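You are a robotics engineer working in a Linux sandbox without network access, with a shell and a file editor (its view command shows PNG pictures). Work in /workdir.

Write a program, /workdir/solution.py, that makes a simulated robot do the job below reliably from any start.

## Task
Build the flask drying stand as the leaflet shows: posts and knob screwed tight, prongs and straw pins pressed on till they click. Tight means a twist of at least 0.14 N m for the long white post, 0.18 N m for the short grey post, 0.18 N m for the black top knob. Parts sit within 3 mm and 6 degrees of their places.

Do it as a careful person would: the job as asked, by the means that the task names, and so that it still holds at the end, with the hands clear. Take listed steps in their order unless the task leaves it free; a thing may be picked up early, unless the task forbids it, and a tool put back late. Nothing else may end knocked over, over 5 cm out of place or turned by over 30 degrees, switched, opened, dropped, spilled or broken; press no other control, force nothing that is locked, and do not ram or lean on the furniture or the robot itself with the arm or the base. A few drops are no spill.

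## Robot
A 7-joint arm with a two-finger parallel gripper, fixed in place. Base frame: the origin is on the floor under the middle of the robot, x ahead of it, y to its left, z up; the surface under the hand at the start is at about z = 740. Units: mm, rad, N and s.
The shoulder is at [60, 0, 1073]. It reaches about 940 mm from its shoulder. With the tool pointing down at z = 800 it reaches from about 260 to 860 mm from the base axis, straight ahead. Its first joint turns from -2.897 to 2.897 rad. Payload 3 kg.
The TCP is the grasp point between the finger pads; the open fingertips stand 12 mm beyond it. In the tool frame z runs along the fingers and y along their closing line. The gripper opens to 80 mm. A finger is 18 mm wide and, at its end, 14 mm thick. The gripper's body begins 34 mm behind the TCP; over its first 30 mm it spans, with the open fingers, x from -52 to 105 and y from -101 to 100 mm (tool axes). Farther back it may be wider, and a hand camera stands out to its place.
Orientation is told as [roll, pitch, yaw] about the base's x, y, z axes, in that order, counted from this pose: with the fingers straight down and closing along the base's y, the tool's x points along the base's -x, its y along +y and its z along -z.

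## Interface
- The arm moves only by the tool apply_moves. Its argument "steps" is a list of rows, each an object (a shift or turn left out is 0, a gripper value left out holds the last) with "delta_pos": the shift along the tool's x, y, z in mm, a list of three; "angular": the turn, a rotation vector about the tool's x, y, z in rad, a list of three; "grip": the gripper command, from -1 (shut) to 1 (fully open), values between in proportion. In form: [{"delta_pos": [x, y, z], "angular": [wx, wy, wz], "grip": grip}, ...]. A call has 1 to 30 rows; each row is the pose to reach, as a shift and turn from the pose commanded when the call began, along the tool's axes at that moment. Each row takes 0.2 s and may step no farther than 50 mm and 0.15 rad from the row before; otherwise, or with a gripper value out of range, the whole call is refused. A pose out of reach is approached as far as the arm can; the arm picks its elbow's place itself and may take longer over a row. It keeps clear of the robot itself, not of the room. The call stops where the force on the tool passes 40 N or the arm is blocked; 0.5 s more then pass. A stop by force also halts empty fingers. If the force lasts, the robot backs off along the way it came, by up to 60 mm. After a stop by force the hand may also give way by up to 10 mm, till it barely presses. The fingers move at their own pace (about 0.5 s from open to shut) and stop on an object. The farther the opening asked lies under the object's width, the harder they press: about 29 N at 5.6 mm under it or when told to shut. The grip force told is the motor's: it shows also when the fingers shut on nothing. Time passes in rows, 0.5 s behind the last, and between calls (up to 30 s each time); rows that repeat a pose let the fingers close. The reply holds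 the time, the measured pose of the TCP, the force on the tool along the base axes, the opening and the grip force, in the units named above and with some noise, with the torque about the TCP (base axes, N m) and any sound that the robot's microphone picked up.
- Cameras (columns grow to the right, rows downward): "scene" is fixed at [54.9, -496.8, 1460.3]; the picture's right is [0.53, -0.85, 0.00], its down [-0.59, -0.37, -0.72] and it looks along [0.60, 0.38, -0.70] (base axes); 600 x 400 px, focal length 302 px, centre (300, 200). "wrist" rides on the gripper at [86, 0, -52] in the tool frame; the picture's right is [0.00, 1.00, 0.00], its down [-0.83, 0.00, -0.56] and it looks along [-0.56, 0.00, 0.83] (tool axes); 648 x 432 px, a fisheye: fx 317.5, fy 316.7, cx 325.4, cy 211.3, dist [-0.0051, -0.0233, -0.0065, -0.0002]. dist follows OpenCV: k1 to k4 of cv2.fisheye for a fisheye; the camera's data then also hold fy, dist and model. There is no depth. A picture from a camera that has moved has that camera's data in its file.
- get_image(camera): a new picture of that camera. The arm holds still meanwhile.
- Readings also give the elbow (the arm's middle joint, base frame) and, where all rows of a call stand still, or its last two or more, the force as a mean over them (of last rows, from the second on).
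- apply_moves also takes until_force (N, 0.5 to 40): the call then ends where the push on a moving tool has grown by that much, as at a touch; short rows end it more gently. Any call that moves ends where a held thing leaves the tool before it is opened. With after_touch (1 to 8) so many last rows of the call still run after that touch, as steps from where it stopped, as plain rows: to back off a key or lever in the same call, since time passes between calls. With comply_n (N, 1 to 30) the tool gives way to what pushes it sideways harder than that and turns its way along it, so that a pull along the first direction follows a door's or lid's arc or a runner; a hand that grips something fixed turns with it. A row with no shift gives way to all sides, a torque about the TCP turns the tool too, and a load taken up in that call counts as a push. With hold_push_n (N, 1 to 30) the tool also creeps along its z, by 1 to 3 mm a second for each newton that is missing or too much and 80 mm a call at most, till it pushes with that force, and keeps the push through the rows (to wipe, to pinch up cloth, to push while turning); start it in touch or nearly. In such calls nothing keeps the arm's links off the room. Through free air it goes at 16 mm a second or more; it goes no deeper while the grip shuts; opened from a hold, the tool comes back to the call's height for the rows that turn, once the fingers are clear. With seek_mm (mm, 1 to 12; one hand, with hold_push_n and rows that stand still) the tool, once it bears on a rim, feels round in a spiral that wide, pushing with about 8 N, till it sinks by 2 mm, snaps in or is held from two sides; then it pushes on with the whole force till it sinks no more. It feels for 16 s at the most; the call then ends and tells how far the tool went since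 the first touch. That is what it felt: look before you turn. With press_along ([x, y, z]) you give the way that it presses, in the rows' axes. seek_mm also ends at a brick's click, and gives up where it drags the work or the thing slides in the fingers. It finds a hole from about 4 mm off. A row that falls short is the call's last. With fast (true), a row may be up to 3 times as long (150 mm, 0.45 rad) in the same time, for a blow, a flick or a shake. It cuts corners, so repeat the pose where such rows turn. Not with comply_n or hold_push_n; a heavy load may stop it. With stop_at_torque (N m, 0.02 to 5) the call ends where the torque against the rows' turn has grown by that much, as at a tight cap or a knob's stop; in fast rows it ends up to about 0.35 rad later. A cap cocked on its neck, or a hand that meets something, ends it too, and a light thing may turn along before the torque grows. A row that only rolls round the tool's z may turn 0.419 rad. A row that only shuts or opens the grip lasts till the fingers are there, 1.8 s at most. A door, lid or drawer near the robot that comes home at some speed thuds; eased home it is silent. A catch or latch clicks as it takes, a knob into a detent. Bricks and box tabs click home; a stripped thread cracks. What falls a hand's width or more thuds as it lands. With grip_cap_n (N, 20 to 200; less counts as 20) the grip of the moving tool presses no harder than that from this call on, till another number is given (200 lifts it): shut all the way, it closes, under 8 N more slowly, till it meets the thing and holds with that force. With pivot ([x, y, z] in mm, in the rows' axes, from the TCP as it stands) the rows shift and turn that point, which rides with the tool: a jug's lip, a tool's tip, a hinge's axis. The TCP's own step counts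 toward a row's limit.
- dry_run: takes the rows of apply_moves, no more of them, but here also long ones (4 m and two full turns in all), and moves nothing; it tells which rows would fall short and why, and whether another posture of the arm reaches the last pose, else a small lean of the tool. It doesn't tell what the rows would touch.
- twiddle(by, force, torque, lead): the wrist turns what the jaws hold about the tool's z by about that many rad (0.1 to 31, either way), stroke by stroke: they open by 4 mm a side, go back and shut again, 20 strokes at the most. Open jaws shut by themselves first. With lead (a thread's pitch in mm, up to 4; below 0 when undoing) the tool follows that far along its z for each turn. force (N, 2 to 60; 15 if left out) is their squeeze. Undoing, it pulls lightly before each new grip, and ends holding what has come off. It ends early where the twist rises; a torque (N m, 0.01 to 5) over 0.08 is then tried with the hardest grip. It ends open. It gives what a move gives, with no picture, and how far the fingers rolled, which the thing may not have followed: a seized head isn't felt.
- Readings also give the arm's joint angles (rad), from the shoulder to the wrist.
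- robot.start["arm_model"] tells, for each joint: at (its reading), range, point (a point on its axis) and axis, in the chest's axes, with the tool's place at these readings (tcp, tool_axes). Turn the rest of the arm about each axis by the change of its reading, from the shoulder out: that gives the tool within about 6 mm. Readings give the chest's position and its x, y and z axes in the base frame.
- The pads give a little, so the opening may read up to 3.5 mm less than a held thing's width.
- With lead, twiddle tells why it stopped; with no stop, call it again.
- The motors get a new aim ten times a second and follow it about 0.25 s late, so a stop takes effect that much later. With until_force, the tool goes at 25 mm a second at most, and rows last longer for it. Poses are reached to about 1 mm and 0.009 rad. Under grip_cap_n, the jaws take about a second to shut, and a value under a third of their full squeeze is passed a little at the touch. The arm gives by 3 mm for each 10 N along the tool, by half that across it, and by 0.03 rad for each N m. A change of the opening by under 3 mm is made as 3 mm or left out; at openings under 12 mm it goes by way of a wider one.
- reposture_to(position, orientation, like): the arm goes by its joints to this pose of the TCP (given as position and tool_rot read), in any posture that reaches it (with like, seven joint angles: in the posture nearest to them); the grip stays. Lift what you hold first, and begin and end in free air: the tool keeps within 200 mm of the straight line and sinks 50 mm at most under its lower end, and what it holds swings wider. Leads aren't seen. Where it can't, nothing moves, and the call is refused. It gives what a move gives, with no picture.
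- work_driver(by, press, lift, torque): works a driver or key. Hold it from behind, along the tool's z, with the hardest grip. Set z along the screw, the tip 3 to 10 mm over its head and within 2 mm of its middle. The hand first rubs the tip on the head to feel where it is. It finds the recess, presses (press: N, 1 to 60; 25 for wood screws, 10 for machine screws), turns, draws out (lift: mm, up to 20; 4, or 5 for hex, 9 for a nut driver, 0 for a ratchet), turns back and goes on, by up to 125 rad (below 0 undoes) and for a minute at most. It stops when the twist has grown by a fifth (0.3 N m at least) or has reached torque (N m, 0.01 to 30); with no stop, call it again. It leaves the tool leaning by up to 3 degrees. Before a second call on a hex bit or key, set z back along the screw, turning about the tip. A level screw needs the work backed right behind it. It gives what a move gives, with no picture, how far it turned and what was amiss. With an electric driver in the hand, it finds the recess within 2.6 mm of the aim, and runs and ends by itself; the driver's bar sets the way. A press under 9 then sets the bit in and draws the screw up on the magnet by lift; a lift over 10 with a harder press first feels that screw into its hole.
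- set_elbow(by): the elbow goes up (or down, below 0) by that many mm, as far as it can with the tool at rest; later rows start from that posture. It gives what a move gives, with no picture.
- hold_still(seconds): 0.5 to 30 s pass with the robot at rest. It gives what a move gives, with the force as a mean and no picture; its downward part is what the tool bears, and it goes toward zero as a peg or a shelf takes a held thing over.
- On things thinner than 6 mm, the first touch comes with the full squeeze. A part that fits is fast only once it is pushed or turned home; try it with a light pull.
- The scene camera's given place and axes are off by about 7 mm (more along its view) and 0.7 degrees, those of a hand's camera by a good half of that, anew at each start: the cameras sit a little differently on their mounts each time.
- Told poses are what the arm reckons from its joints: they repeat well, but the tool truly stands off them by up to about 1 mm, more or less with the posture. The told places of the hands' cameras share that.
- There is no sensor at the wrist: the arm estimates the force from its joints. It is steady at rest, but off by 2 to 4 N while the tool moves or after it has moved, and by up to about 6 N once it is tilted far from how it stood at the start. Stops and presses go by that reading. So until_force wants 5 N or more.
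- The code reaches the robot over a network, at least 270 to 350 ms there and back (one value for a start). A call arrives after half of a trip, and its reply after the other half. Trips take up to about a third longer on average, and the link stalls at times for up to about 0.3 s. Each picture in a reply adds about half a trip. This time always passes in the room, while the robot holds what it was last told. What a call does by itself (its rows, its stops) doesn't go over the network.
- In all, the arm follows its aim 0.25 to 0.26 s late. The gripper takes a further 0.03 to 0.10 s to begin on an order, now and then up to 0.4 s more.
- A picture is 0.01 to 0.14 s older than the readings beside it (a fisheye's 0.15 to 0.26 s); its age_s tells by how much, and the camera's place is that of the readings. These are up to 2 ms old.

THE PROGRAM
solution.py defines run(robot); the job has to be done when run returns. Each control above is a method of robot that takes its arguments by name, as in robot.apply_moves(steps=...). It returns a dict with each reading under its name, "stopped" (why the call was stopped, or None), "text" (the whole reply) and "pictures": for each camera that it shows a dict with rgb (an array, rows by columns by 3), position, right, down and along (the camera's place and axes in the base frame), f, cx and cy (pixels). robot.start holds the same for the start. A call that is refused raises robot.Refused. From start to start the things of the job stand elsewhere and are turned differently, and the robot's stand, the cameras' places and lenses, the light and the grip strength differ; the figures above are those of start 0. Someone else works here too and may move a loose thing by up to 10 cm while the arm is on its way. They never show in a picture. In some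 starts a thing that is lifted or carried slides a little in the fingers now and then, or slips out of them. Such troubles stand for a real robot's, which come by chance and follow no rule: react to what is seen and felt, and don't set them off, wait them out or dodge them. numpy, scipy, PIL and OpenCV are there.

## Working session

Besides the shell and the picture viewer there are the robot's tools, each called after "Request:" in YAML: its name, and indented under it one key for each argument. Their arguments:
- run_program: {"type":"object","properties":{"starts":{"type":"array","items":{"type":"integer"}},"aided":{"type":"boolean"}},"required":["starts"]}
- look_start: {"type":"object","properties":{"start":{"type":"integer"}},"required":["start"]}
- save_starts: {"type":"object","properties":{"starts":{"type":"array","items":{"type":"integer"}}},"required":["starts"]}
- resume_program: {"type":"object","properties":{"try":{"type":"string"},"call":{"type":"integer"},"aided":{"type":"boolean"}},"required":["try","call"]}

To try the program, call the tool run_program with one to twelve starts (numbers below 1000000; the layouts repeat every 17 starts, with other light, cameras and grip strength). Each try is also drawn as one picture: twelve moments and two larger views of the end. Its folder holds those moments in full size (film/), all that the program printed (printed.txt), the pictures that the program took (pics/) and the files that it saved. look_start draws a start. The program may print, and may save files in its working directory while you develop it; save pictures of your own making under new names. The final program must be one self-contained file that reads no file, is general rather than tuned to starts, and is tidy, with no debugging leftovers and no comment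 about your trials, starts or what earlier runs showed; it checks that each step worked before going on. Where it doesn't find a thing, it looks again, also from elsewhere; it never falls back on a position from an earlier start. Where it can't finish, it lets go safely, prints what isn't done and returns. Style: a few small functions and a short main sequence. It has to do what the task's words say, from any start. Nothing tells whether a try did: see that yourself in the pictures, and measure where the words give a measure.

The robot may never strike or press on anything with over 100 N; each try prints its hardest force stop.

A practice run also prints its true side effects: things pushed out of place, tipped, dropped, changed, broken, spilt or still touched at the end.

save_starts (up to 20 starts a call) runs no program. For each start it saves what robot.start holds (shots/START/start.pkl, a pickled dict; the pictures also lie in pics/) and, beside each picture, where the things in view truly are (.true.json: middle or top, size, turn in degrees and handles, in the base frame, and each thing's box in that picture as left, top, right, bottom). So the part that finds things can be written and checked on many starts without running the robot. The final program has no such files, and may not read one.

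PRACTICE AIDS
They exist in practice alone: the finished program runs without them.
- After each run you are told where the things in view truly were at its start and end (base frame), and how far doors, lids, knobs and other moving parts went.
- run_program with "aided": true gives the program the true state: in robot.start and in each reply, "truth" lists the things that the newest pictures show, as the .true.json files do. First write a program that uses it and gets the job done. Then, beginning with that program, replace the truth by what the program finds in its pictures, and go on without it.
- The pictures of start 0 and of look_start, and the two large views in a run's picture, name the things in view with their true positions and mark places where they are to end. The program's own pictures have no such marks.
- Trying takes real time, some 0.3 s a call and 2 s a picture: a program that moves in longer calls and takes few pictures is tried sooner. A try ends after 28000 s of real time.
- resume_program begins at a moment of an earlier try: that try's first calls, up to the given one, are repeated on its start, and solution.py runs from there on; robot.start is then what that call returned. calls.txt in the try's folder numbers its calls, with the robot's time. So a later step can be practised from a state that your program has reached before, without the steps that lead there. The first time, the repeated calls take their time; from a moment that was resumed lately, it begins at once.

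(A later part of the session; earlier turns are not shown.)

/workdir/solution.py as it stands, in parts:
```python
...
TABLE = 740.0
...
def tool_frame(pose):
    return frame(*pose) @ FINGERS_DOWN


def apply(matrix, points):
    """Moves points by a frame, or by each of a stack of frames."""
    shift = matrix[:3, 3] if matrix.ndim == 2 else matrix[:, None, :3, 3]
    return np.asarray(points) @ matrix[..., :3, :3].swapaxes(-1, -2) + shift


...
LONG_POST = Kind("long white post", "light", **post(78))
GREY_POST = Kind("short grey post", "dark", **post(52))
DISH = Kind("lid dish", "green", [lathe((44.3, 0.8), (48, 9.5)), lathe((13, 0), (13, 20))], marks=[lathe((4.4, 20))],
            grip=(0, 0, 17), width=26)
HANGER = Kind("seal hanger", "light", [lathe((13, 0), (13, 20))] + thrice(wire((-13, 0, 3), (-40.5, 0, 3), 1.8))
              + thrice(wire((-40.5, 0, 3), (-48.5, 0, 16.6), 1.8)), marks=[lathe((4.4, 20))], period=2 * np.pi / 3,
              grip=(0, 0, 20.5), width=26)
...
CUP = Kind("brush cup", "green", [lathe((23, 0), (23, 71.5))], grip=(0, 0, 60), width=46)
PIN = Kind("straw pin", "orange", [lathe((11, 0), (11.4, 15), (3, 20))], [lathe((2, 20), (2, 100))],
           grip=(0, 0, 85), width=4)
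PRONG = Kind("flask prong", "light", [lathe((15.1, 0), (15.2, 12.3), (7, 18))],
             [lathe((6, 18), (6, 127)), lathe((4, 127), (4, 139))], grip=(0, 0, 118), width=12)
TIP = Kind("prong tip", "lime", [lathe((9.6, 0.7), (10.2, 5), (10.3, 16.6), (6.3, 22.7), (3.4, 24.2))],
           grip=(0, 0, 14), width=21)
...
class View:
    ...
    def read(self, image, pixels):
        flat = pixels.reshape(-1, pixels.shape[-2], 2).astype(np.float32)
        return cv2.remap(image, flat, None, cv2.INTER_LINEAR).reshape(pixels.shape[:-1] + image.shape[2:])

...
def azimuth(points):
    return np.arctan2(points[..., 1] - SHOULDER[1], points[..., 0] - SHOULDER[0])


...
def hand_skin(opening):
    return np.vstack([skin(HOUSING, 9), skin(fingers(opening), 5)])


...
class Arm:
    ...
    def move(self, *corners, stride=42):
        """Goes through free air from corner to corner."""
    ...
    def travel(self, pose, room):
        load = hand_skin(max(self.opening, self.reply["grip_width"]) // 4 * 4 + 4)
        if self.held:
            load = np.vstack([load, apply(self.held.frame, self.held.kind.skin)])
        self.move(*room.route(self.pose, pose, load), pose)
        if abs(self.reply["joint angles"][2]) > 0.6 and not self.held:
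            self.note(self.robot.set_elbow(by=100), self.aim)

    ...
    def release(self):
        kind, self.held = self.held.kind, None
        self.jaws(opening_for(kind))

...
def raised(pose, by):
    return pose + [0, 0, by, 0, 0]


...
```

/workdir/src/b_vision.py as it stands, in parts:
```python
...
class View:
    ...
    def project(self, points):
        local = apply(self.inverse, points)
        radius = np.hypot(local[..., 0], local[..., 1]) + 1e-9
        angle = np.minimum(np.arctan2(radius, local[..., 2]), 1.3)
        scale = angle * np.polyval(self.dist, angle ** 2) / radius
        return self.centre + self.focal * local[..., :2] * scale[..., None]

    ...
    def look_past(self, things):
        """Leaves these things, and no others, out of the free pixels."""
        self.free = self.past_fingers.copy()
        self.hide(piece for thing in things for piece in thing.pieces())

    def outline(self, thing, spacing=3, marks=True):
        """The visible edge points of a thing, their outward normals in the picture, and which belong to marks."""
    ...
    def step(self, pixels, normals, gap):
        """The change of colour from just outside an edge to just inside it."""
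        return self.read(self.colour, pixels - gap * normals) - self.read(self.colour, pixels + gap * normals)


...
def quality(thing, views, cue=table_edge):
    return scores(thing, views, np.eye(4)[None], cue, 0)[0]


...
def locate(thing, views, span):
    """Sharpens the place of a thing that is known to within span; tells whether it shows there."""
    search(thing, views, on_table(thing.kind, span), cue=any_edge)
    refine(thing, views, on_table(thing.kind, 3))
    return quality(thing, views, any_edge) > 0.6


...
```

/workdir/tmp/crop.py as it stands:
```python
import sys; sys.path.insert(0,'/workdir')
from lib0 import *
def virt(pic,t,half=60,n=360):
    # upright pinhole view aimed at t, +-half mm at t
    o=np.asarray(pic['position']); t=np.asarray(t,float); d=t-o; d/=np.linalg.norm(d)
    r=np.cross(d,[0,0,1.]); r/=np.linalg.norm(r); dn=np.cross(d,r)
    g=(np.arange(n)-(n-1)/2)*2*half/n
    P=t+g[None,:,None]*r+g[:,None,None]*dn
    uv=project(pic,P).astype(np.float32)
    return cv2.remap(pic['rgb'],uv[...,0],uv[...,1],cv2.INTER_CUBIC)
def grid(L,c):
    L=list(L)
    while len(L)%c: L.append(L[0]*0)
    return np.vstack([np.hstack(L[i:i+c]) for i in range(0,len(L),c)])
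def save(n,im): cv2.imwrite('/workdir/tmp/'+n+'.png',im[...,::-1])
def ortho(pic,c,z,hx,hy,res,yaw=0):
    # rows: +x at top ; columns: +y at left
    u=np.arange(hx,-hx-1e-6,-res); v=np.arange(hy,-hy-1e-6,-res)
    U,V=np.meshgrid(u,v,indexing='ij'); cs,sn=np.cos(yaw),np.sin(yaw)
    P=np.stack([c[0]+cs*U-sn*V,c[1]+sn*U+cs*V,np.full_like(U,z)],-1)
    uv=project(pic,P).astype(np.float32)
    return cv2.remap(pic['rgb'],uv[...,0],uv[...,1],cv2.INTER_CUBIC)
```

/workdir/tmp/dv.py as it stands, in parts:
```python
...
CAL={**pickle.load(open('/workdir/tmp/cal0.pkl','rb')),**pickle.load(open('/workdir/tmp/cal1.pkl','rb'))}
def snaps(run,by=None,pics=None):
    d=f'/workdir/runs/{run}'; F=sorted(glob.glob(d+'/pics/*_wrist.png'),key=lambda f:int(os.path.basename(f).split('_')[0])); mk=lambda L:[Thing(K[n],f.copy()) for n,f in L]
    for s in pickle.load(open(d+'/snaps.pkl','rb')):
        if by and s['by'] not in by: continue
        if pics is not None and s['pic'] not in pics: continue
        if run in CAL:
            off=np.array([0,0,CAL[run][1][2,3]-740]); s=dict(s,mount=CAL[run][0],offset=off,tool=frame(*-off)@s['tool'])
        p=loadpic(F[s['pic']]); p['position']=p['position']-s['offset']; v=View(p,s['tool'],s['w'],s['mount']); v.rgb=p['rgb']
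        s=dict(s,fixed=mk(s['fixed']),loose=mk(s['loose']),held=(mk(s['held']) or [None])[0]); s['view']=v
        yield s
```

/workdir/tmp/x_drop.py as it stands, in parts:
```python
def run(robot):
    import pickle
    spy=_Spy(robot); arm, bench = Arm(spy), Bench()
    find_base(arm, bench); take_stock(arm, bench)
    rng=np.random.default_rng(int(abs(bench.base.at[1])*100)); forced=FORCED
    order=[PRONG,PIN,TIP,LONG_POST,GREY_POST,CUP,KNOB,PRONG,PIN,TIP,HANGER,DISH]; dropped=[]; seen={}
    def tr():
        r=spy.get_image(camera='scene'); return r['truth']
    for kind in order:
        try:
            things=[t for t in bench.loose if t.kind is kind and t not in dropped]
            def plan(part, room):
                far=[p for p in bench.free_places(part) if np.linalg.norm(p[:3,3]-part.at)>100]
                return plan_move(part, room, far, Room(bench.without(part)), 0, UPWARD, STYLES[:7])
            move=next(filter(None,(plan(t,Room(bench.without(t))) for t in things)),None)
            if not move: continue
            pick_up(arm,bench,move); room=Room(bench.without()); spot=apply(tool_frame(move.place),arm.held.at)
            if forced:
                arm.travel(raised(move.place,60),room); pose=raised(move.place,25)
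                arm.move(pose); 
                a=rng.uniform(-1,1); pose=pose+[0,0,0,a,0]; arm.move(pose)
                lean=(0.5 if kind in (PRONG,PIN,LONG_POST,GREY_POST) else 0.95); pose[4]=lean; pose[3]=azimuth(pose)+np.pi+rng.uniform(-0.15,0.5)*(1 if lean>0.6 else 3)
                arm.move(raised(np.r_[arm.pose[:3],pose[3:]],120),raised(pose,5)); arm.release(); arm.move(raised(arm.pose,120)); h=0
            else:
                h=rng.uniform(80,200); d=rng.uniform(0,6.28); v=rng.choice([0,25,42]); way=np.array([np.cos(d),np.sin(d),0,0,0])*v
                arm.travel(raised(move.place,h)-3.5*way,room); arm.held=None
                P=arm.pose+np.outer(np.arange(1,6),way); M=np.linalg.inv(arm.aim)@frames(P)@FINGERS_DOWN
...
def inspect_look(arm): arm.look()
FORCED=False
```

Request:
run_program:
  starts: [0,3,9,14]
  aided: true

```text
start 0: the program ran to its end; ended at 352 s after 179 calls; force stops 0; side effects: none; picture: runs/023_start0/film.png
truly, at the start (base frame, mm): white drip tray middle [501.0, 343.0, 750.0], turned 53.0 degrees; green prong tip middle [877.0, 295.0, 752.0], turned -163.0 degrees; green prong tip middle [721.0, 297.0, 752.0], turned -58.0 degrees; green prong tip middle [649.0, -299.0, 752.0], turned 76.0 degrees; green prong tip middle [548.0, 51.0, 752.0], turned 33.0 degrees; brush cup middle [781.0, 181.0, 776.0], turned 166.0 degrees; green lid dish middle [539.0, -73.0, 750.0], turned -103.0 degrees; seal hanger middle [742.0, -319.0, 750.0], turned 48.0 degrees; flask prong middle [578.0, 171.0, 809.0], turned 19.0 degrees; flask prong middle [787.0, 279.0, 809.0], turned 68.0 degrees; flask prong middle [539.0, -266.0, 809.0], turned 100.0 degrees; flask prong middle [487.0, -398.0, 809.0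], turned 78.0 degrees; straw pin middle [671.0, 197.0, 790.0], turned -56.0 degrees; straw pin middle [718.0, 249.0, 790.0], turned -124.0 degrees; long white post middle [624.0, -439.0, 795.0], turned 20.0 degrees; short grey post middle [650.0, -209.0, 782.0], turned -50.0 degrees
truly, at the end (base frame, mm): white drip tray middle [501.0, 343.0, 750.0], turned 53.0 degrees; green prong tip middle [877.0, 295.0, 752.0], turned -163.0 degrees; green prong tip middle [736.0, 362.0, 750.0], turned -37.0 degrees; green prong tip middle [649.0, -299.0, 752.0], turned 76.0 degrees; green prong tip middle [533.0, 105.0, 752.0], turned 34.0 degrees; brush cup middle [781.0, 181.0, 776.0], turned 166.0 degrees; green lid dish middle [539.0, -73.0, 750.0], turned -103.0 degrees; seal hanger middle [655.0, -438.0, 750.0], turned 37.0 degrees; flask prong middle [459.0, 172.0, 809.0], turned 24.0 degrees; flask prong middle [787.0, 279.0, 809.0], turned 68.0 degrees; flask prong middle [399.0, -302.0, 809.0], turned 90.0 degrees; flask prong middle [487.0, -398.0, 809.0], turned 78.0 degrees; straw pin middle [672.0, 388.0, 790.0], turned -42.0 degrees; straw pin middle [634.0, 275.0, 790.0], turned -117.0 degrees; long white post middle [528.0, -476.0, 795.0], turned 33.0 degrees; short grey post middle [467.0, -214.0, 782.0], turned 24.0 degrees
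DROP flask prong (134.4803736951757, np.int64(42)) [457. 172. 740.] [([459.0, 172.0, 810.0], 0)]
DROP straw pin (144.96164709163995, np.int64(0)) [671. 388. 740.] [([672.0, 388.0, 790.0], 0)]
DROP prong tip (159.5617473544404, np.int64(25)) [624. 220. 739.] []
DROP long white post (175.10172280265525, np.int64(0)) [ 528. -476.  739.] [([528.0, -476.0, 795.0], 0)]
DROP short grey post (124.84400313137499, np.int64(25)) [ 456. -188.  739.] [([467.0, -214.0, 782.0], 0)]
T brush cup the prong tip is not where it was
T top knob the short grey post is not where it was
DROP flask prong (101.41913285915263, np.int64(25)) [ 432. -308.  740.] [([399.0, -302.0, 809.0], 0), ([487.0, -398.0, 809.0], 0)]
DROP straw pin (163.55250023181003, np.int64(25)) [623. 292. 740.] [([672.0, 388.0, 790.0], 0), ([634.0, 275.0, 790.0], 0)]
T prong tip the prong tip is not where it was
DROP seal hanger (117.55310835231086, np.int64(0)) [ 648. -428.  740.] [([655.0, -438.0, 750.0], 0)]
T lid dish the prong tip is not where it was
LYING {'name': 'green prong tip', 'centre': [736.0, 362.0, 750.0], 'size': [21.0, 21.0, 24.0], 'yaw': -37.0, 'tilt': 90, 'foot_top_z': [737.0, 763.0]}

start 3: the program ran to its end; ended at 350 s after 172 calls; force stops 0; side effects: none; picture: runs/023_start3/film.png
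truly, at the start (base frame, mm): white drip tray middle [405.0, 295.0, 750.0], turned -160.0 degrees; green prong tip middle [675.0, 394.0, 752.0], turned -154.0 degrees; green prong tip middle [851.0, 114.0, 752.0], turned -88.0 degrees; green prong tip middle [671.0, -416.0, 752.0], turned -147.0 degrees; green prong tip middle [536.0, -224.0, 752.0], turned 88.0 degrees; brush cup middle [823.0, 305.0, 776.0], turned -51.0 degrees; green lid dish middle [499.0, -88.0, 750.0], turned 103.0 degrees; seal hanger middle [754.0, -335.0, 750.0], turned -108.0 degrees; flask prong middle [656.0, 259.0, 809.0], turned 161.0 degrees; flask prong middle [634.0, 468.0, 809.0], turned -152.0 degrees; flask prong middle [732.0, -223.0, 809.0], turned 166.0 degrees; flask prong middle [616.0, -360.0, 809.0], turned 94.0 degrees; straw pin middle [856.0, 59.0, 790.0], turned -89.0 degrees; straw pin middle [762.0, 257.0, 790.0], turned -87.0 degrees; long white post middle [884.0, -311.0, 795.0], turned 157.0 degrees; short grey post middle [591.0, -174.0, 782.0], turned -67.0 degrees
truly, at the end (base frame, mm): white drip tray middle [405.0, 295.0, 750.0], turned -160.0 degrees; green prong tip middle [675.0, 394.0, 752.0], turned -154.0 degrees; green prong tip middle [851.0, 114.0, 752.0], turned -88.0 degrees; green prong tip middle [497.0, -355.0, 752.0], turned -164.0 degrees; green prong tip middle [536.0, -224.0, 752.0], turned 88.0 degrees; brush cup middle [743.0, 244.0, 776.0], turned 169.0 degrees; green lid dish middle [408.0, -188.0, 750.0], turned 86.0 degrees; seal hanger middle [753.0, -336.0, 750.0], turned -103.0 degrees; flask prong middle [514.0, 137.0, 809.0], turned 156.0 degrees; flask prong middle [634.0, 468.0, 809.0], turned -152.0 degrees; flask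 prong middle [732.0, -223.0, 809.0], turned 166.0 degrees; flask prong middle [573.0, -459.0, 809.0], turned 87.0 degrees; straw pin middle [607.0, 273.0, 790.0], turned -101.0 degrees; straw pin middle [575.0, 340.0, 790.0], turned -113.0 degrees; long white post middle [884.0, -311.0, 795.0], turned 157.0 degrees; short grey post middle [591.0, -174.0, 782.0], turned -67.0 degrees
DROP flask prong (138.9075883987002, np.int64(42)) [ 575. -452.  740.] [([573.0, -459.0, 809.0], 0)]
DROP straw pin (159.22067934128432, np.int64(0)) [576. 340. 740.] [([575.0, 340.0, 790.0], 0)]
DROP prong tip (94.38062137161798, np.int64(25)) [ 504. -380.  739.] [([497.0, -355.0, 752.0], 0)]
T short grey post the prong tip is not where it was
DROP brush cup (122.49953035367179, np.int64(0)) [744. 244. 741.] [([743.0, 244.0, 776.0], 0)]
T top knob the prong tip is not where it was
DROP flask prong (199.26279734831502, np.int64(25)) [504. 148. 739.] [([514.0, 137.0, 809.0], 0)]
DROP straw pin (145.1777896035178, np.int64(42)) [624. 244. 740.] [([607.0, 273.0, 790.0], 0), ([575.0, 340.0, 790.0], 0)]
T prong tip the straw pin is not where it was
T seal hanger the seal hanger slipped out of the fingers
DROP lid dish (179.38694673538123, np.int64(0)) [ 408. -188.  740.] [([408.0, -188.0, 750.0], 0)]

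start 9: the program ran to its end; ended at 334 s after 168 calls; force stops 0; side effects: none; picture: runs/023_start9/film.png
truly, at the start (base frame, mm): white drip tray middle [503.0, -12.0, 750.0], turned -76.0 degrees; green prong tip middle [715.0, 208.0, 752.0], turned -42.0 degrees; green prong tip middle [863.0, 26.0, 752.0], turned 60.0 degrees; green prong tip middle [790.0, -401.0, 752.0], turned 168.0 degrees; green prong tip middle [643.0, -421.0, 752.0], turned 92.0 degrees; brush cup middle [699.0, 311.0, 776.0], turned -162.0 degrees; green lid dish middle [722.0, -564.0, 750.0], turned 37.0 degrees; seal hanger middle [462.0, -549.0, 750.0], turned 10.0 degrees; flask prong middle [431.0, 154.0, 809.0], turned -15.0 degrees; flask prong middle [841.0, 129.0, 809.0], turned -30.0 degrees; flask prong middle [711.0, -431.0, 809.0], turned 17.0 degrees; flask prong middle [475.0, -335.0, 809.0], turned 16.0 degrees; straw pin middle [761.0, 107.0, 790.0], turned -96.0 degrees; straw pin middle [714.0, 149.0, 790.0], turned -121.0 degrees; long white post middle [644.0, -305.0, 795.0], turned 5.0 degrees; short grey post middle [551.0, -240.0, 782.0], turned -133.0 degrees
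truly, at the end (base frame, mm): white drip tray middle [503.0, -12.0, 750.0], turned -76.0 degrees; green prong tip middle [715.0, 208.0, 752.0], turned -42.0 degrees; green prong tip middle [863.0, 26.0, 752.0], turned 60.0 degrees; green prong tip middle [790.0, -401.0, 752.0], turned 168.0 degrees; green prong tip middle [643.0, -421.0, 752.0], turned 92.0 degrees; brush cup middle [699.0, 311.0, 776.0], turned -162.0 degrees; green lid dish middle [722.0, -564.0, 750.0], turned 37.0 degrees; seal hanger middle [395.0, -540.0, 750.0], turned -7.0 degrees; flask prong middle [431.0, 154.0, 809.0], turned -15.0 degrees; flask prong middle [632.0, 148.0, 809.0], turned -24.0 degrees; flask prong middle [429.0, -424.0, 809.0], turned -19.0 degrees; flask prong middle [475.0, -335.0, 809.0], turned 16.0 degrees; straw pin middle [484.0, 266.0, 790.0], turned -87.0 degrees; straw pin middle [598.0, 297.0, 790.0], turned -57.0 degrees; long white post middle [550.0, -405.0, 795.0], turned 24.0 degrees; short grey post middle [375.0, -242.0, 782.0], turned -170.0 degrees
DROP flask prong (176.69854861559512, np.int64(42)) [600. 148. 739.] [([632.0, 148.0, 809.0], 0)]
DROP straw pin (128.77338490797155, np.int64(25)) [600. 268. 740.] [([598.0, 297.0, 790.0], 0)]
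T prong tip the flask prong is not where it was
DROP long white post (88.36426009446022, np.int64(0)) [ 551. -404.  741.] [([550.0, -405.0, 795.0], 0)]
DROP short grey post (187.53980752931324, np.int64(42)) [ 384. -284.  740.] [([375.0, -242.0, 782.0], 0)]
T brush cup the flask prong is not where it was
DROP top knob (136.76319276858496, np.int64(0)) [ 576. -500.  739.] [([574.0, -499.0, 751.0], 0)]
DROP flask prong (145.4936381111473, np.int64(0)) [ 432. -429.  740.] [([429.0, -424.0, 809.0], 0), ([475.0, -335.0, 809.0], 0)]
DROP straw pin (152.4423254136679, np.int64(42)) [504. 244. 741.] [([484.0, 266.0, 790.0], 0), ([598.0, 297.0, 790.0], 0)]
T prong tip the flask prong is not where it was
DROP seal hanger (182.31928304632095, np.int64(42)) [ 360. -548.  739.] [([395.0, -540.0, 750.0], 0)]

start 14: the program ran to its end; ended at 358 s after 183 calls; force stops 0; side effects: none; picture: runs/023_start14/film.png
truly, at the start (base frame, mm): white drip tray middle [486.0, 339.0, 750.0], turned 179.0 degrees; green prong tip middle [626.0, 313.0, 752.0], turned 158.0 degrees; green prong tip middle [534.0, 100.0, 752.0], turned 5.0 degrees; green prong tip middle [597.0, -391.0, 752.0], turned -71.0 degrees; green prong tip middle [506.0, -249.0, 752.0], turned 77.0 degrees; brush cup middle [774.0, 315.0, 776.0], turned 12.0 degrees; green lid dish middle [714.0, -393.0, 750.0], turned -30.0 degrees; seal hanger middle [465.0, -63.0, 750.0], turned 14.0 degrees; flask prong middle [400.0, 115.0, 809.0], turned 113.0 degrees; flask prong middle [597.0, 202.0, 809.0], turned 166.0 degrees; flask prong middle [857.0, -126.0, 809.0], turned -177.0 degrees; flask prong middle [872.0, -391.0, 809.0], turned -156.0 degrees; straw pin middle [649.0,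 203.0, 790.0], turned -119.0 degrees; straw pin middle [810.0, 200.0, 790.0], turned -120.0 degrees; long white post middle [614.0, -274.0, 795.0], turned 79.0 degrees; short grey post middle [725.0, -268.0, 782.0], turned -171.0 degrees
truly, at the end (base frame, mm): white drip tray middle [486.0, 339.0, 750.0], turned 179.0 degrees; green prong tip middle [626.0, 313.0, 752.0], turned 158.0 degrees; green prong tip middle [589.0, 200.0, 752.0], turned -146.0 degrees; green prong tip middle [514.0, -493.0, 752.0], turned -70.0 degrees; green prong tip middle [506.0, -249.0, 752.0], turned 77.0 degrees; brush cup middle [774.0, 315.0, 776.0], turned 12.0 degrees; green lid dish middle [428.0, -385.0, 750.0], turned -48.0 degrees; seal hanger middle [381.0, -199.0, 750.0], turned -9.0 degrees; flask prong middle [400.0, 115.0, 809.0], turned 113.0 degrees; flask prong middle [480.0, 173.0, 809.0], turned 167.0 degrees; flask prong middle [857.0, -126.0, 809.0], turned -177.0 degrees; flask prong middle [872.0, -391.0, 809.0], turned -156.0 degrees; straw pin middle [669.0, 375.0, 790.0], turned -102.0 degrees; straw pin middle [677.0, 194.0, 790.0], turned -116.0 degrees; long white post middle [564.0, -361.0, 795.0], turned 70.0 degrees; short grey post middle [589.0, -305.0, 782.0], turned -146.0 degrees
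DROP flask prong (92.98047292269761, np.int64(0)) [480. 172. 740.] [([400.0, 115.0, 809.0], 0), ([480.0, 173.0, 809.0], 0)]
DROP straw pin (138.84509688022328, np.int64(42)) [648. 413. 740.] [([669.0, 375.0, 790.0], 0)]
DROP prong tip (145.34218626021902, np.int64(25)) [ 528. -476.  740.] [([514.0, -493.0, 752.0], 0)]
DROP long white post (174.9269817057189, np.int64(25)) [ 552. -356.  740.] [([564.0, -361.0, 795.0], 0)]
DROP short grey post (148.72148871825502, np.int64(42)) [ 624. -284.  740.] [([564.0, -361.0, 795.0], 0), ([589.0, -305.0, 782.0], 0)]
T brush cup the straw pin is not where it was
T top knob the short grey post is not where it was
T flask prong the short grey post is not where it was
DROP straw pin (126.31652106149944, np.int64(42)) [696. 220. 740.] [([677.0, 194.0, 790.0], 0)]
DROP prong tip (187.7029499181774, np.int64(25)) [600. 220. 740.] [([626.0, 313.0, 752.0], 0), ([589.0, 200.0, 752.0], 0)]
DROP seal hanger (99.77134244187815, np.int64(0)) [ 384. -188.  740.] [([381.0, -199.0, 750.0], 0)]
DROP lid dish (163.20408724931087, np.int64(42)) [ 407. -403.  740.] [([428.0, -385.0, 750.0], 0)]
```

```bash
cd /workdir/tmp && cat t15.py st.py; ls ../shots | tr '\n' ' '; cat > t28.py <<'EOF'
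# colour statistics of known things in first overviews
from dv import *
out=[]
for run in list(CAL)+['023_start0','023_start3','023_start9','023_start14']:
    S=[]
    for s in snaps(run):
        if s['by']=='look_from': S.append(s)
        else: break
    W=s['loose']; fixed=s['fixed']; V=[x['view'] for x in (S[:6] if run in CAL else S[10:16])]
    for t in W:
        if t.kind.colour not in('dark',): continue
        for v in V: v.look_past(fixed+[o for o in W if o is not t])
        locate(t,V,5)
        steps=np.vstack([v.step(v.project(p[~m]), n[~m], 2.5) for v in V for p, n, m in [v.outline(t)] if (~m).any()])
        print(run,t.kind.name,np.median(steps,0),'q_table %.2f any %.2f'%(quality(t,V),quality(t,V,any_edge)),flush=True)
EOF
python t28.py | sort -k2,3
```

```text
from dv import *
import time
# re-run take_stock's detection on the view sets of recorded runs
for run in sys.argv[1:]:
    S=list(snaps(run)); G=[]; sets=[]
    for a,b in zip(S,S[1:]+[None]):
        if a['by']=='look_from': G.append(a)
        if G and (b is None or b['by']!='look_from'): sets.append((G,b)); G=[]
    for G,nxt in sets[:4]:
        if nxt is None: continue
        views=[s['view'] for s in G[:6]]
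        for v in views: v.set_mount(nxt['mount']); v.look_past(nxt['fixed'])
        wanted=[s.kind for s in STEPS[nxt['done']:]]; t0=time.time()
        F=find_parts(TableMap(views,10),views,nxt['fixed'],wanted)
        d=[min([np.linalg.norm(f.at-t.at) for t in nxt['loose'] if t.kind is f.kind]+[99]) for f in F]
        print(run,G[0]['pic'],len(wanted),len(F),round(time.time()-t0),[(f.kind.name,f.at.round()) for f,x in zip(F,d) if x>5],flush=True)
from crop import *
import json
def truth(s):
    T={}
    for f in ('scene','wrist'):
        for t in json.load(open(f'/workdir/shots/{s%17}/pics/000_{f}.true.json'))['things']: T[(t['name'],tuple(t['centre']))]=t
    return list(T.values())
if __name__=='__main__':
  np.set_printoptions(precision=2,suppress=True,linewidth=200)
  Z={'green prong tip':752,'brush cup':790,'green lid dish':744,'flask prong':749,'straw pin':750,'long white post':780,'short grey post':765,'white drip tray':744,'black top knob':752,'seal hanger':750}
  acc={}
  for s in range(1,13):
    P=pickle.load(open(f'../runs/011_start{s}/P.pkl','rb')); T=truth(s); tabs=[]
    for p in P[:6]:
        im=np.log(cv2.GaussianBlur(p['rgb'].astype(np.float32),(0,0),1)+8)
        g=np.stack(np.meshgrid(np.arange(350,900,20),np.arange(-500,500,20),[740.]),-1).reshape(-1,3); uv=project(p,g); ok=(abs(uv[:,0]-324)<280)&(uv[:,1]>10)&(uv[:,1]<280); u=uv[ok].astype(int)
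        v=im[u[:,1],u[:,0]]; f=np.stack([v[:,0]-v[:,1],v[:,2]-v[:,1],v[:,1]],1); tab=np.median(f,0); tabs.append(np.r_[tab,np.percentile(f[:,1]-f[:,0],[30,95]),np.percentile(f[:,2],[5,95])])
        for t in T:
            c=np.array([*t['centre'][:2],Z[t['name']]]); 
            if 'dish' in t['name']: c[0]-=30
            u=project(p,c).astype(int)
            if abs(u[0]-324)<250 and 10<u[1]<270:
                v=im[u[1],u[0]]; acc.setdefault(t["name"],[]).append([v[0]-v[1]-tab[0],v[2]-v[1]-tab[1],v[1]-tab[2]])
    print(s,np.mean(tabs,0),len(T))
  for k,v in acc.items(): v=np.array(v); print(k,len(v),np.percentile(v,[3,25,50,75,97],axis=0).T.ravel())
0 1 10 11 12 13 14 15 16 17 18 2 3 34 4 5 6 7 8 9 020_start1 short grey post [ 0.12 -0.1  -0.33] q_table 0.65 any 0.92
020_start2 short grey post [ 0.12 -0.09 -0.54] q_table 0.82 any 0.93
020_start3 short grey post [ 0.09 -0.07 -0.48] q_table 0.48 any 0.92
020_start4 short grey post [ 0.1  -0.06 -0.5 ] q_table 0.54 any 0.88
020_start7 short grey post [ 0.12 -0.08 -0.46] q_table 0.67 any 0.92
020_start8 short grey post [ 0.11 -0.07 -0.56] q_table 0.67 any 0.92
022_start10 short grey post [ 0.08 -0.07 -0.51] q_table 0.66 any 0.90
022_start11 short grey post [ 0.11 -0.07 -0.59] q_table 0.59 any 0.91
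022_start12 short grey post [ 0.11 -0.06 -0.46] q_table 0.41 any 0.92
022_start13 short grey post [ 0.1  -0.08 -0.54] q_table 0.62 any 0.91
022_start14 short grey post [ 0.12 -0.08 -0.5 ] q_table 0.70 any 0.92
022_start15 short grey post [ 0.11 -0.07 -0.4 ] q_table 0.66 any 0.88
022_start16 short grey post [ 0.1  -0.06 -0.47] q_table 0.57 any 0.88
022_start17 short grey post [ 0.12 -0.09 -0.42] q_table 0.75 any 0.92
022_start22 short grey post [ 0.1  -0.07 -0.51] q_table 0.59 any 0.92
022_start9 short grey post [ 0.09 -0.07 -0.46] q_table 0.55 any 0.90
023_start0 short grey post [ 0.12 -0.09 -0.4 ] q_table 0.76 any 0.93
023_start14 short grey post [ 0.11 -0.08 -0.52] q_table 0.67 any 0.92
023_start3 short grey post [ 0.1  -0.07 -0.47] q_table 0.49 any 0.91
023_start9 short grey post [ 0.09 -0.06 -0.46] q_table 0.55 any 0.89
020_start1 top knob [ 0.13 -0.09 -1.36] q_table 0.47 any 0.95
020_start2 top knob [ 0.13 -0.1  -1.12] q_table 0.67 any 0.95
020_start3 top knob [ 0.09 -0.06 -1.14] q_table 0.25 any 0.96
020_start4 top knob [ 0.12 -0.07 -1.15] q_table 0.56 any 0.94
020_start7 top knob [ 0.1  -0.07 -1.35] q_table 0.13 any 0.93
020_start8 top knob [ 0.12 -0.08 -1.24] q_table 0.37 any 0.96
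022_start10 top knob [ 0.09 -0.09 -1.2 ] q_table 0.51 any 0.96
022_start11 top knob [ 0.14 -0.1  -1.23] q_table 0.58 any 0.95
022_start12 top knob [ 0.13 -0.08 -0.99] q_table 0.56 any 0.94
022_start13 top knob [ 0.11 -0.09 -1.04] q_table 0.60 any 0.94
022_start14 top knob [ 0.14 -0.09 -1.14] q_table 0.61 any 0.96
022_start15 top knob [ 0.1  -0.07 -1.05] q_table 0.46 any 0.96
022_start16 top knob [ 0.1  -0.06 -1.3 ] q_table 0.38 any 0.92
022_start17 top knob [ 0.13 -0.1  -0.88] q_table 0.68 any 0.94
022_start22 top knob [ 0.13 -0.09 -1.22] q_table 0.60 any 0.95
022_start9 top knob [ 0.1  -0.07 -1.11] q_table 0.42 any 0.95
023_start0 top knob [ 0.16 -0.09 -1.  ] q_table 0.68 any 0.94
023_start14 top knob [ 0.14 -0.09 -1.15] q_table 0.59 any 0.96
023_start3 top knob [ 0.09 -0.08 -1.21] q_table 0.27 any 0.95
023_start9 top knob [ 0.1  -0.07 -1.17] q_table 0.41 any 0.95
```

```bash
cd /workdir && grep -B6 "left the tool" runs/023_start3/log.txt | sed -E 's/ +/ /g' | cut -c1-170; python - <<'EOF'
s=open('tmp/x_drop.py').read()
a=s.index("                arm.travel(raised(move.place,60),room)"); b=s.index("            else:\n                h=rng")
s=s[:a]+'''                lean=(0.5 if kind in (PRONG,PIN,LONG_POST,GREY_POST) else 0.8 if kind is CUP else 1.0)
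                yaw=azimuth(spot)+(rng.uniform(-1.5,2.5) if lean<0.6 else np.pi+rng.uniform(-0.1,0.15))
                pose=np.array([0,0,0,yaw,lean+move.place[4]]); T=tool_frame(pose); P=apply(T@arm.held.frame,kind.skin)
                pose[:2]=spot[:2]-P.mean(0)[:2]; pose[2]=TABLE+6-min(P[:,2].min(),apply(T,hand_skin(80))[:,2].min())
                arm.travel(raised(np.r_[pose[:3],yaw,move.place[4]],80),room); arm.move(raised(pose,80),pose); arm.release(); arm.move(raised(arm.pose,140)); h=0
'''+s[b:]
s=s.replace("FORCED=False","FORCED=True\nLENIENT=True").replace(",PRONG,PIN,TIP,HANGER,DISH]",",PRONG,TIP]")
open('tmp/x_drop.py','w').write(s)
EOF
cat src/[a-z]_*.py tmp/x_drop.py > solution.py; python -m py_compile solution.py
```

```text
[ 138 p 40 t 290.8] pic
[ 138 p 40 t 290.8] < target [ 764.79 -338.19 740. ] 1.785
[ 139 p 40 t 293.4] apply 4 [ 765. -337.3 773.8] [ 0. 0. -0.45] F [ 0. -1. 2.] Tz 0.01 w 44.0 j [-0.26 0.28 1.03 -0.1 ] 
[ 140 p 40 t 294.9] apply 3 [ 764.6 -337.2 762. ] [ 0. -0. -0.45] F [-1. -1. 3.] Tz 0.24 w 44.0 j [-0.26 0.28 1.02 -0.1 ] 
[ 141 p 40 t 296.2] apply 2 [ 764.6 -338.5 762.1] [ 0. -0. -0.45] F [-0. -2. 3.] Tz 0.14 w 44.0 j [-0.26 0.28 1.02 -0.1 ] 
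[ 142 p 40 t 298.0] apply 1 [ 764.6 -338.4 761.9] [ 0. -0. -0.45] F [-1. -2. 4.] Tz 0.13 w 24.6 j [-0.26 0.28 1.02 -0.1 ] 
[ 143 p 40 t 299.6] apply 3 [ 764.8 -338.3 776.7] [ 0. -0. -0.45] F [ 1. -3. 0.] Tz 0.06 w 0.0 j [-0.26 0.28 1.03 -0.1 ] stopped in row 3: the held thing left the tool; t
```

Request:
run_program:
  starts: [0,9,14]
  aided: true

```text
start 0: the program crashed; ended at 313 s after 146 calls; force stops 0; side effects: none; picture: runs/024_start0/film.png
truly, at the start (base frame, mm): white drip tray middle [501.0, 343.0, 750.0], turned 53.0 degrees; green prong tip middle [877.0, 295.0, 752.0], turned -163.0 degrees; green prong tip middle [721.0, 297.0, 752.0], turned -58.0 degrees; green prong tip middle [649.0, -299.0, 752.0], turned 76.0 degrees; green prong tip middle [548.0, 51.0, 752.0], turned 33.0 degrees; brush cup middle [781.0, 181.0, 776.0], turned 166.0 degrees; green lid dish middle [539.0, -73.0, 750.0], turned -103.0 degrees; seal hanger middle [742.0, -319.0, 750.0], turned 48.0 degrees; flask prong middle [578.0, 171.0, 809.0], turned 19.0 degrees; flask prong middle [787.0, 279.0, 809.0], turned 68.0 degrees; flask prong middle [539.0, -266.0, 809.0], turned 100.0 degrees; flask prong middle [487.0, -398.0, 809.0], turned 78.0 degrees; straw pin middle [671.0, 197.0, 790.0], turned -56.0 degrees; straw pin middle [718.0, 249.0, 790.0], turned -124.0 degrees; long white post middle [624.0, -439.0, 795.0], turned 20.0 degrees; short grey post middle [650.0, -209.0, 782.0], turned -50.0 degrees
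truly, at the end (base frame, mm): white drip tray middle [501.0, 344.0, 750.0], turned 53.0 degrees; green prong tip middle [563.0, 201.0, 750.0], turned -32.0 degrees; green prong tip middle [649.0, -299.0, 752.0], turned 76.0 degrees; green prong tip middle [548.0, 51.0, 752.0], turned 33.0 degrees; brush cup middle [583.0, 281.0, 763.0], turned 111.0 degrees; green lid dish middle [539.0, -73.0, 750.0], turned -103.0 degrees; seal hanger middle [742.0, -319.0, 750.0], turned 48.0 degrees; flask prong middle [489.0, 218.0, 751.0], turned -155.0 degrees; flask prong middle [787.0, 279.0, 809.0], turned 68.0 degrees; flask prong middle [539.0, -266.0, 809.0], turned 100.0 degrees; flask prong middle [487.0, -398.0, 809.0], turned 78.0 degrees; straw pin middle [718.0, 249.0, 790.0], turned -124.0 degrees; long white post middle [524.0, -433.0, 752.0], turned -174.0 degrees; short grey post middle [478.0, -230.0, 752.0], turned 32.0 degrees; black top knob middle [416.0, -347.0, 751.0], turned -6.0 degrees
DROP flask prong 0 [456. 172. 740.] [([489.0, 218.0, 751.0], 95)]
DROP straw pin 0 [672. 388. 740.] [([664.0, 365.0, 790.0], 0)]
T prong tip the arm does not reach that far
DROP long white post 0 [ 528. -476.  739.] [([524.0, -433.0, 752.0], 93)]
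DROP short grey post 0 [ 456. -188.  740.] [([478.0, -230.0, 752.0], 95)]
DROP brush cup 0 [624. 220. 740.] [([583.0, 281.0, 763.0], 90)]
T top knob the arm does not reach that far
Traceback (most recent call last):
  File "solution.py", line 1238, in run
    arm.travel(raised(np.r_[pose[:3],yaw,move.place[4]],80),room); arm.move(raised(pose,80),pose); arm.release(); arm.move(raised(arm.pose,140)); h=0
                                                                   ~~~~~~~~^^^^^^^^^^^^^^^^^^^^^^
  File "solution.py", line 693, in move
    raise Trouble("the arm does not reach that far")
<run_path>.Trouble: the arm does not reach that far

During handling of the above exception, another exception occurred:

Traceback (most recent call last):
  File "solution.py", line 1252, in run
    print('T',kind.name,e); arm.held=None; arm.jaws(80); arm.move(raised(arm.pose,100))
                                                         ~~~~~~~~^^^^^^^^^^^^^^^^^^^^^^
  File "solution.py", line 693, in move
    raise Trouble("the arm does not reach that far")
<run_path>.Trouble: the arm does not reach that far

start 9: the program ran to its end; ended at 495 s after 230 calls; force stops 0; side effects: none; picture: runs/024_start9/film.png
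truly, at the start (base frame, mm): white drip tray middle [503.0, -12.0, 750.0], turned -76.0 degrees; green prong tip middle [715.0, 208.0, 752.0], turned -42.0 degrees; green prong tip middle [863.0, 26.0, 752.0], turned 60.0 degrees; green prong tip middle [790.0, -401.0, 752.0], turned 168.0 degrees; green prong tip middle [643.0, -421.0, 752.0], turned 92.0 degrees; brush cup middle [699.0, 311.0, 776.0], turned -162.0 degrees; green lid dish middle [722.0, -564.0, 750.0], turned 37.0 degrees; seal hanger middle [462.0, -549.0, 750.0], turned 10.0 degrees; flask prong middle [431.0, 154.0, 809.0], turned -15.0 degrees; flask prong middle [841.0, 129.0, 809.0], turned -30.0 degrees; flask prong middle [711.0, -431.0, 809.0], turned 17.0 degrees; flask prong middle [475.0, -335.0, 809.0], turned 16.0 degrees; straw pin middle [761.0, 107.0, 790.0], turned -96.0 degrees; straw pin middle [714.0, 149.0, 790.0], turned -121.0 degrees; long white post middle [644.0, -305.0, 795.0], turned 5.0 degrees; short grey post middle [551.0, -240.0, 782.0], turned -133.0 degrees
truly, at the end (base frame, mm): white drip tray middle [503.0, -12.0, 750.0], turned -76.0 degrees; green prong tip middle [527.0, 218.0, 752.0], turned -159.0 degrees; green prong tip middle [863.0, 26.0, 752.0], turned 60.0 degrees; green prong tip middle [601.0, -327.0, 750.0], turned -124.0 degrees; green prong tip middle [643.0, -421.0, 752.0], turned 92.0 degrees; brush cup middle [724.0, 212.0, 763.0], turned -69.0 degrees; green lid dish middle [722.0, -564.0, 750.0], turned 37.0 degrees; seal hanger middle [462.0, -549.0, 750.0], turned 10.0 degrees; flask prong middle [431.0, 154.0, 809.0], turned -15.0 degrees; flask prong middle [627.0, 372.0, 751.0], turned 49.0 degrees; flask prong middle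 [600.0, -376.0, 751.0], turned 139.0 degrees; flask prong middle [452.0, -251.0, 750.0], turned 18.0 degrees; straw pin middle [761.0, 107.0, 790.0], turned -96.0 degrees; straw pin middle [610.0, 133.0, 790.0], turned 18.0 degrees; long white post middle [477.0, -425.0, 752.0], turned 119.0 degrees; short grey post middle [420.0, -265.0, 757.0], turned -72.0 degrees
DROP flask prong 0 [ 552. -404.  740.] [([588.0, -363.0, 756.0], 89), ([475.0, -335.0, 809.0], 0)]
DROP straw pin 0 [599. 147. 739.] [([610.0, 133.0, 790.0], 0)]
T prong tip the arm does not reach that far
DROP long white post 0 [ 432. -428.  740.] [([477.0, -425.0, 752.0], 93)]
DROP short grey post 0 [ 384. -284.  739.] [([420.0, -265.0, 757.0], 85)]
DROP brush cup 0 [744. 220. 740.] [([724.0, 212.0, 763.0], 90)]
DROP top knob 0 [ 576. -500.  740.] [([569.0, -494.0, 756.0], 90)]
DROP flask prong 0 [672. 340. 740.] [([627.0, 372.0, 751.0], 95)]
T prong tip the arm does not reach that far
LYING {'name': 'green prong tip', 'centre': [601.0, -327.0, 750.0], 'size': [21.0, 21.0, 24.0], 'yaw': -124.0, 'tilt': 90, 'foot_top_z': [735.0, 765.0]}
LYING {'name': 'brush cup', 'centre': [724.0, 212.0, 763.0], 'size': [46.0, 46.0, 72.0], 'yaw': -69.0, 'tilt': 90, 'foot_top_z': [736.0, 790.0]}
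LYING {'name': 'flask prong', 'centre': [627.0, 372.0, 751.0], 'size': [30.0, 30.0, 139.0], 'yaw': 49.0, 'tilt': 95, 'foot_top_z': [724.0, 777.0]}
LYING {'name': 'flask prong', 'centre': [600.0, -376.0, 751.0], 'size': [30.0, 30.0, 139.0], 'yaw': 139.0, 'tilt': 95, 'foot_top_z': [724.0, 777.0]}
LYING {'name': 'flask prong', 'centre': [452.0, -251.0, 750.0], 'size': [30.0, 30.0, 139.0], 'yaw': 18.0, 'tilt': 95, 'foot_top_z': [727.0, 774.0]}
LYING {'name': 'long white post', 'centre': [477.0, -425.0, 752.0], 'size': [28.0, 28.0, 110.0], 'yaw': 119.0, 'tilt': 93, 'foot_top_z': [735.0, 770.0]}
LYING {'name': 'short grey post', 'centre': [420.0, -265.0, 757.0], 'size': [28.0, 28.0, 84.0], 'yaw': -72.0, 'tilt': 85, 'foot_top_z': [734.0, 781.0]}
LYING {'name': 'black top knob', 'centre': [569.0, -494.0, 756.0], 'size': [32.0, 32.0, 22.0], 'yaw': -133.0, 'tilt': 90, 'foot_top_z': [733.0, 779.0]}

start 14: the program ran to its end; ended at 422 s after 199 calls; force stops 0; side effects: none; picture: runs/024_start14/film.png
truly, at the start (base frame, mm): white drip tray middle [486.0, 339.0, 750.0], turned 179.0 degrees; green prong tip middle [626.0, 313.0, 752.0], turned 158.0 degrees; green prong tip middle [534.0, 100.0, 752.0], turned 5.0 degrees; green prong tip middle [597.0, -391.0, 752.0], turned -71.0 degrees; green prong tip middle [506.0, -249.0, 752.0], turned 77.0 degrees; brush cup middle [774.0, 315.0, 776.0], turned 12.0 degrees; green lid dish middle [714.0, -393.0, 750.0], turned -30.0 degrees; seal hanger middle [465.0, -63.0, 750.0], turned 14.0 degrees; flask prong middle [400.0, 115.0, 809.0], turned 113.0 degrees; flask prong middle [597.0, 202.0, 809.0], turned 166.0 degrees; flask prong middle [857.0, -126.0, 809.0], turned -177.0 degrees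; flask prong middle [872.0, -391.0, 809.0], turned -156.0 degrees; straw pin middle [649.0, 203.0, 790.0], turned -119.0 degrees; straw pin middle [810.0, 200.0, 790.0], turned -120.0 degrees; long white post middle [614.0, -274.0, 795.0], turned 79.0 degrees; short grey post middle [725.0, -268.0, 782.0], turned -171.0 degrees
truly, at the end (base frame, mm): white drip tray middle [486.0, 339.0, 750.0], turned 179.0 degrees; green prong tip middle [626.0, 313.0, 752.0], turned 158.0 degrees; green prong tip middle [592.0, 104.0, 752.0], turned 11.0 degrees; green prong tip middle [597.0, -391.0, 752.0], turned -71.0 degrees; green prong tip middle [506.0, -249.0, 752.0], turned 77.0 degrees; brush cup middle [668.0, 216.0, 763.0], turned 112.0 degrees; green lid dish middle [714.0, -393.0, 750.0], turned -30.0 degrees; seal hanger middle [465.0, -63.0, 750.0], turned 14.0 degrees; flask prong middle [400.0, 115.0, 809.0], turned 113.0 degrees; flask prong middle [436.0, 206.0, 751.0], turned -135.0 degrees; flask prong middle [714.0, -207.0, 751.0], turned -119.0 degrees; flask prong middle [872.0, -391.0, 809.0], turned -156.0 degrees; straw pin middle [654.0, 396.0, 790.0], turned -28.0 degrees; straw pin middle [810.0, 200.0, 790.0], turned -120.0 degrees; long white post middle [549.0, -357.0, 752.0], turned 88.0 degrees; short grey post middle [660.0, -268.0, 752.0], turned -28.0 degrees
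DROP flask prong 0 [480. 171. 740.] [([400.0, 115.0, 809.0], 0), ([436.0, 206.0, 751.0], 95)]
DROP straw pin 0 [648. 412. 740.] [([654.0, 396.0, 790.0], 0)]
T prong tip the fingers did not get the prong tip
DROP long white post 0 [ 504. -356.  740.] [([549.0, -357.0, 752.0], 93)]
DROP short grey post 0 [ 624. -284.  740.] [([549.0, -357.0, 752.0], 93), ([655.0, -250.0, 752.0], 95)]
DROP brush cup 0 [696. 220. 740.] [([668.0, 216.0, 763.0], 90)]
T top knob the arm does not reach that far
DROP flask prong 0 [ 720. -284.  741.] [([714.0, -207.0, 751.0], 95)]
T prong tip the fingers did not get the prong tip
LYING {'name': 'brush cup', 'centre': [668.0, 216.0, 763.0], 'size': [46.0, 46.0, 72.0], 'yaw': 112.0, 'tilt': 90, 'foot_top_z': [732.0, 794.0]}
LYING {'name': 'flask prong', 'centre': [436.0, 206.0, 751.0], 'size': [30.0, 30.0, 139.0], 'yaw': -135.0, 'tilt': 95, 'foot_top_z': [724.0, 777.0]}
LYING {'name': 'flask prong', 'centre': [714.0, -207.0, 751.0], 'size': [30.0, 30.0, 139.0], 'yaw': -119.0, 'tilt': 95, 'foot_top_z': [725.0, 776.0]}
LYING {'name': 'long white post', 'centre': [549.0, -357.0, 752.0], 'size': [28.0, 28.0, 110.0], 'yaw': 88.0, 'tilt': 93, 'foot_top_z': [732.0, 772.0]}
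LYING {'name': 'short grey post', 'centre': [660.0, -268.0, 752.0], 'size': [28.0, 28.0, 84.0], 'yaw': -28.0, 'tilt': 95, 'foot_top_z': [731.0, 773.0]}
```

```bash
cd /workdir/tmp && cat > t29.py <<'EOF'
from dv import *
S=[s for s in snaps('024_start9',['look_from','inspect_look'])]
L=[s for s in S if s['by']=='look_from'][-6:]; I=[s for s in S if s['by']=='inspect_look']
print(len(I))
f=lambda s:s['view'].rgb[::-1,::-1]
save('a',np.vstack([np.hstack([f(L[0]),f(L[2])]),np.hstack([f(I[0]),f(I[3])])]))
EOF
python t29.py; grep -B3 "T prong tip\|! pick_up\|did not get" ../runs/024_start14/log.txt | sed -E 's/ +/ /g' | cut -c1-170 | head -20
```

```text
[ 72 p 24 t 165.3] apply 4 [533.9 95.2 768.1] [0. 0. 2.3] F [-2. 3. -1.] Tz -0.09 w 38.9 j [-0.02 0.03 0.28 -2.12] 
[ 73 p 24 t 166.9] apply 3 [534.9 94.5 755.7] [0. 0. 2.3] F [-3. 1. 1.] Tz -0.02 w 38.9 j [-0.02 0.03 0.25 -2.12] 
[ 74 p 24 t 168.1] apply 1 [534.9 94.5 755.7] [0. 0. 2.3] F [-3. 2. 1.] Tz -0.02 w 0.0 j [-0.02 0.03 0.25 -2.12] 
[ 74 p 24 t 168.1] ! pick_up the fingers did not get the prong tip
--
[ 159 p 40 t 335.8] apply 4 [537.6 80.2 767.8] [-0. -0. 2.46] F [-2. 1. -0.] Tz -0.08 w 38.9 j [-0.12 0.2 0.28 -2.44] 
[ 160 p 40 t 337.2] apply 3 [538. 80.2 755.5] [-0. -0. 2.46] F [-3. 1. 2.] Tz 0.04 w 38.9 j [-0.1 0.2 0.26 -2.44] 
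[ 161 p 40 t 338.6] apply 1 [538. 80.2 755.6] [-0. -0. 2.46] F [-3. 1. 2.] Tz 0.04 w 0.0 j [-0.1 0.2 0.26 -2.44] 
[ 161 p 40 t 338.6] ! pick_up the fingers did not get the prong tipTraceback (most recent call last):
  File "/workdir/tmp/t29.py", line 2, in <module>
    S=[s for s in snaps('024_start9',['look_from','inspect_look'])]
                  ~~~~~^^^^^^^^^^^^^^^^^^^^^^^^^^^^^^^^^^^^^^^^^^^
  File "/workdir/tmp/dv.py", line 62, in snaps
    p=loadpic(F[s['pic']]); p['position']=p['position']-s['offset']; v=View(p,s['tool'],s['w'],s['mount']); v.rgb=p['rgb']
              ~^^^^^^^^^^
IndexError: list index out of range
```

View /workdir/tmp/a.png

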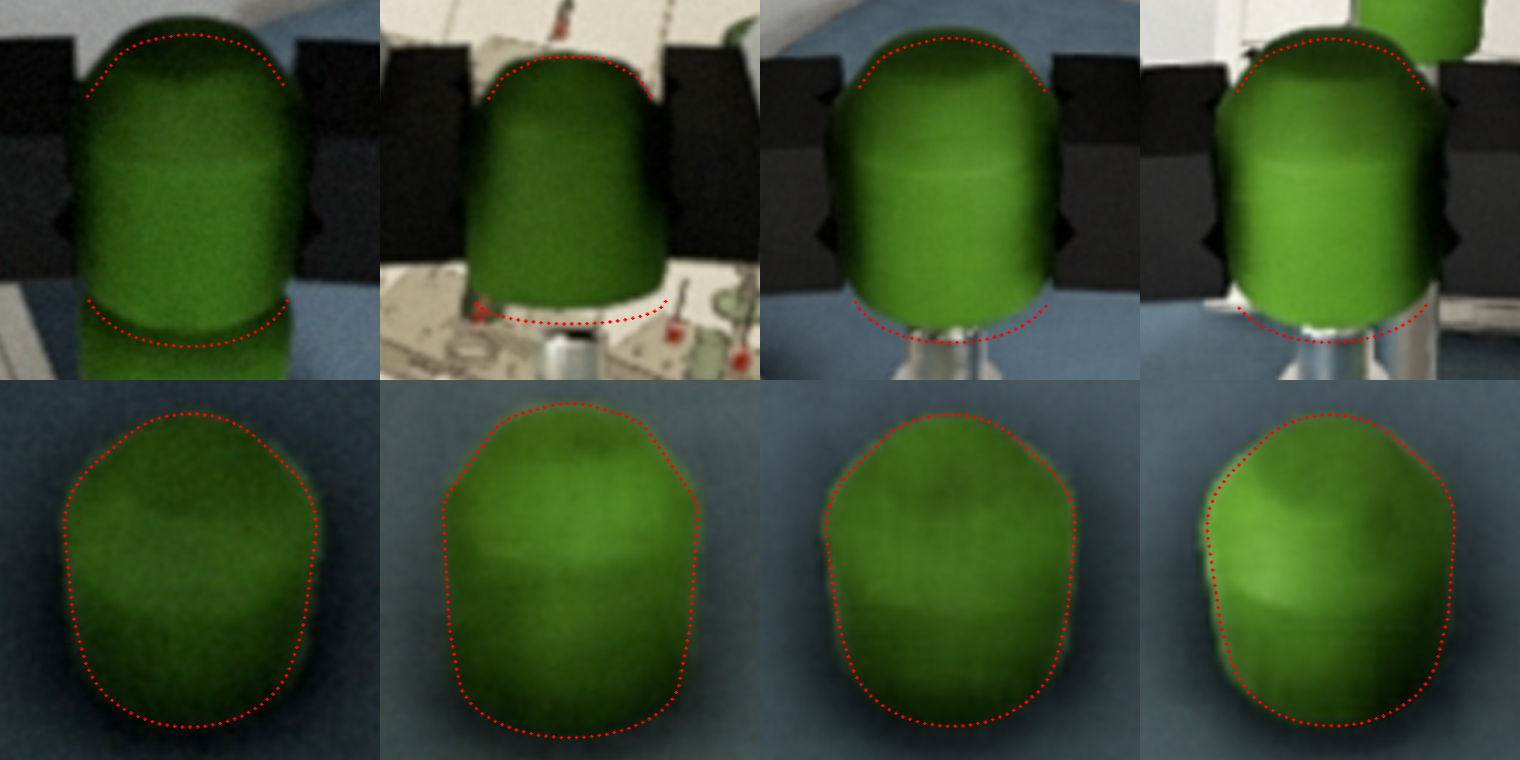

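```bash
cd /workdir/tmp && ls ../runs/024_start9/pics | head -5; sed -i "s#glob.glob(d+'/pics/\*_wrist.png')#[f for f in glob.glob(d+'/pics/*.png') if not f.endswith('000_scene.png')]#" dv.py; python t29.py
```

```text
000_scene.json
000_scene.png
000_wrist.json
000_wrist.png
003_wrist.json
16
```

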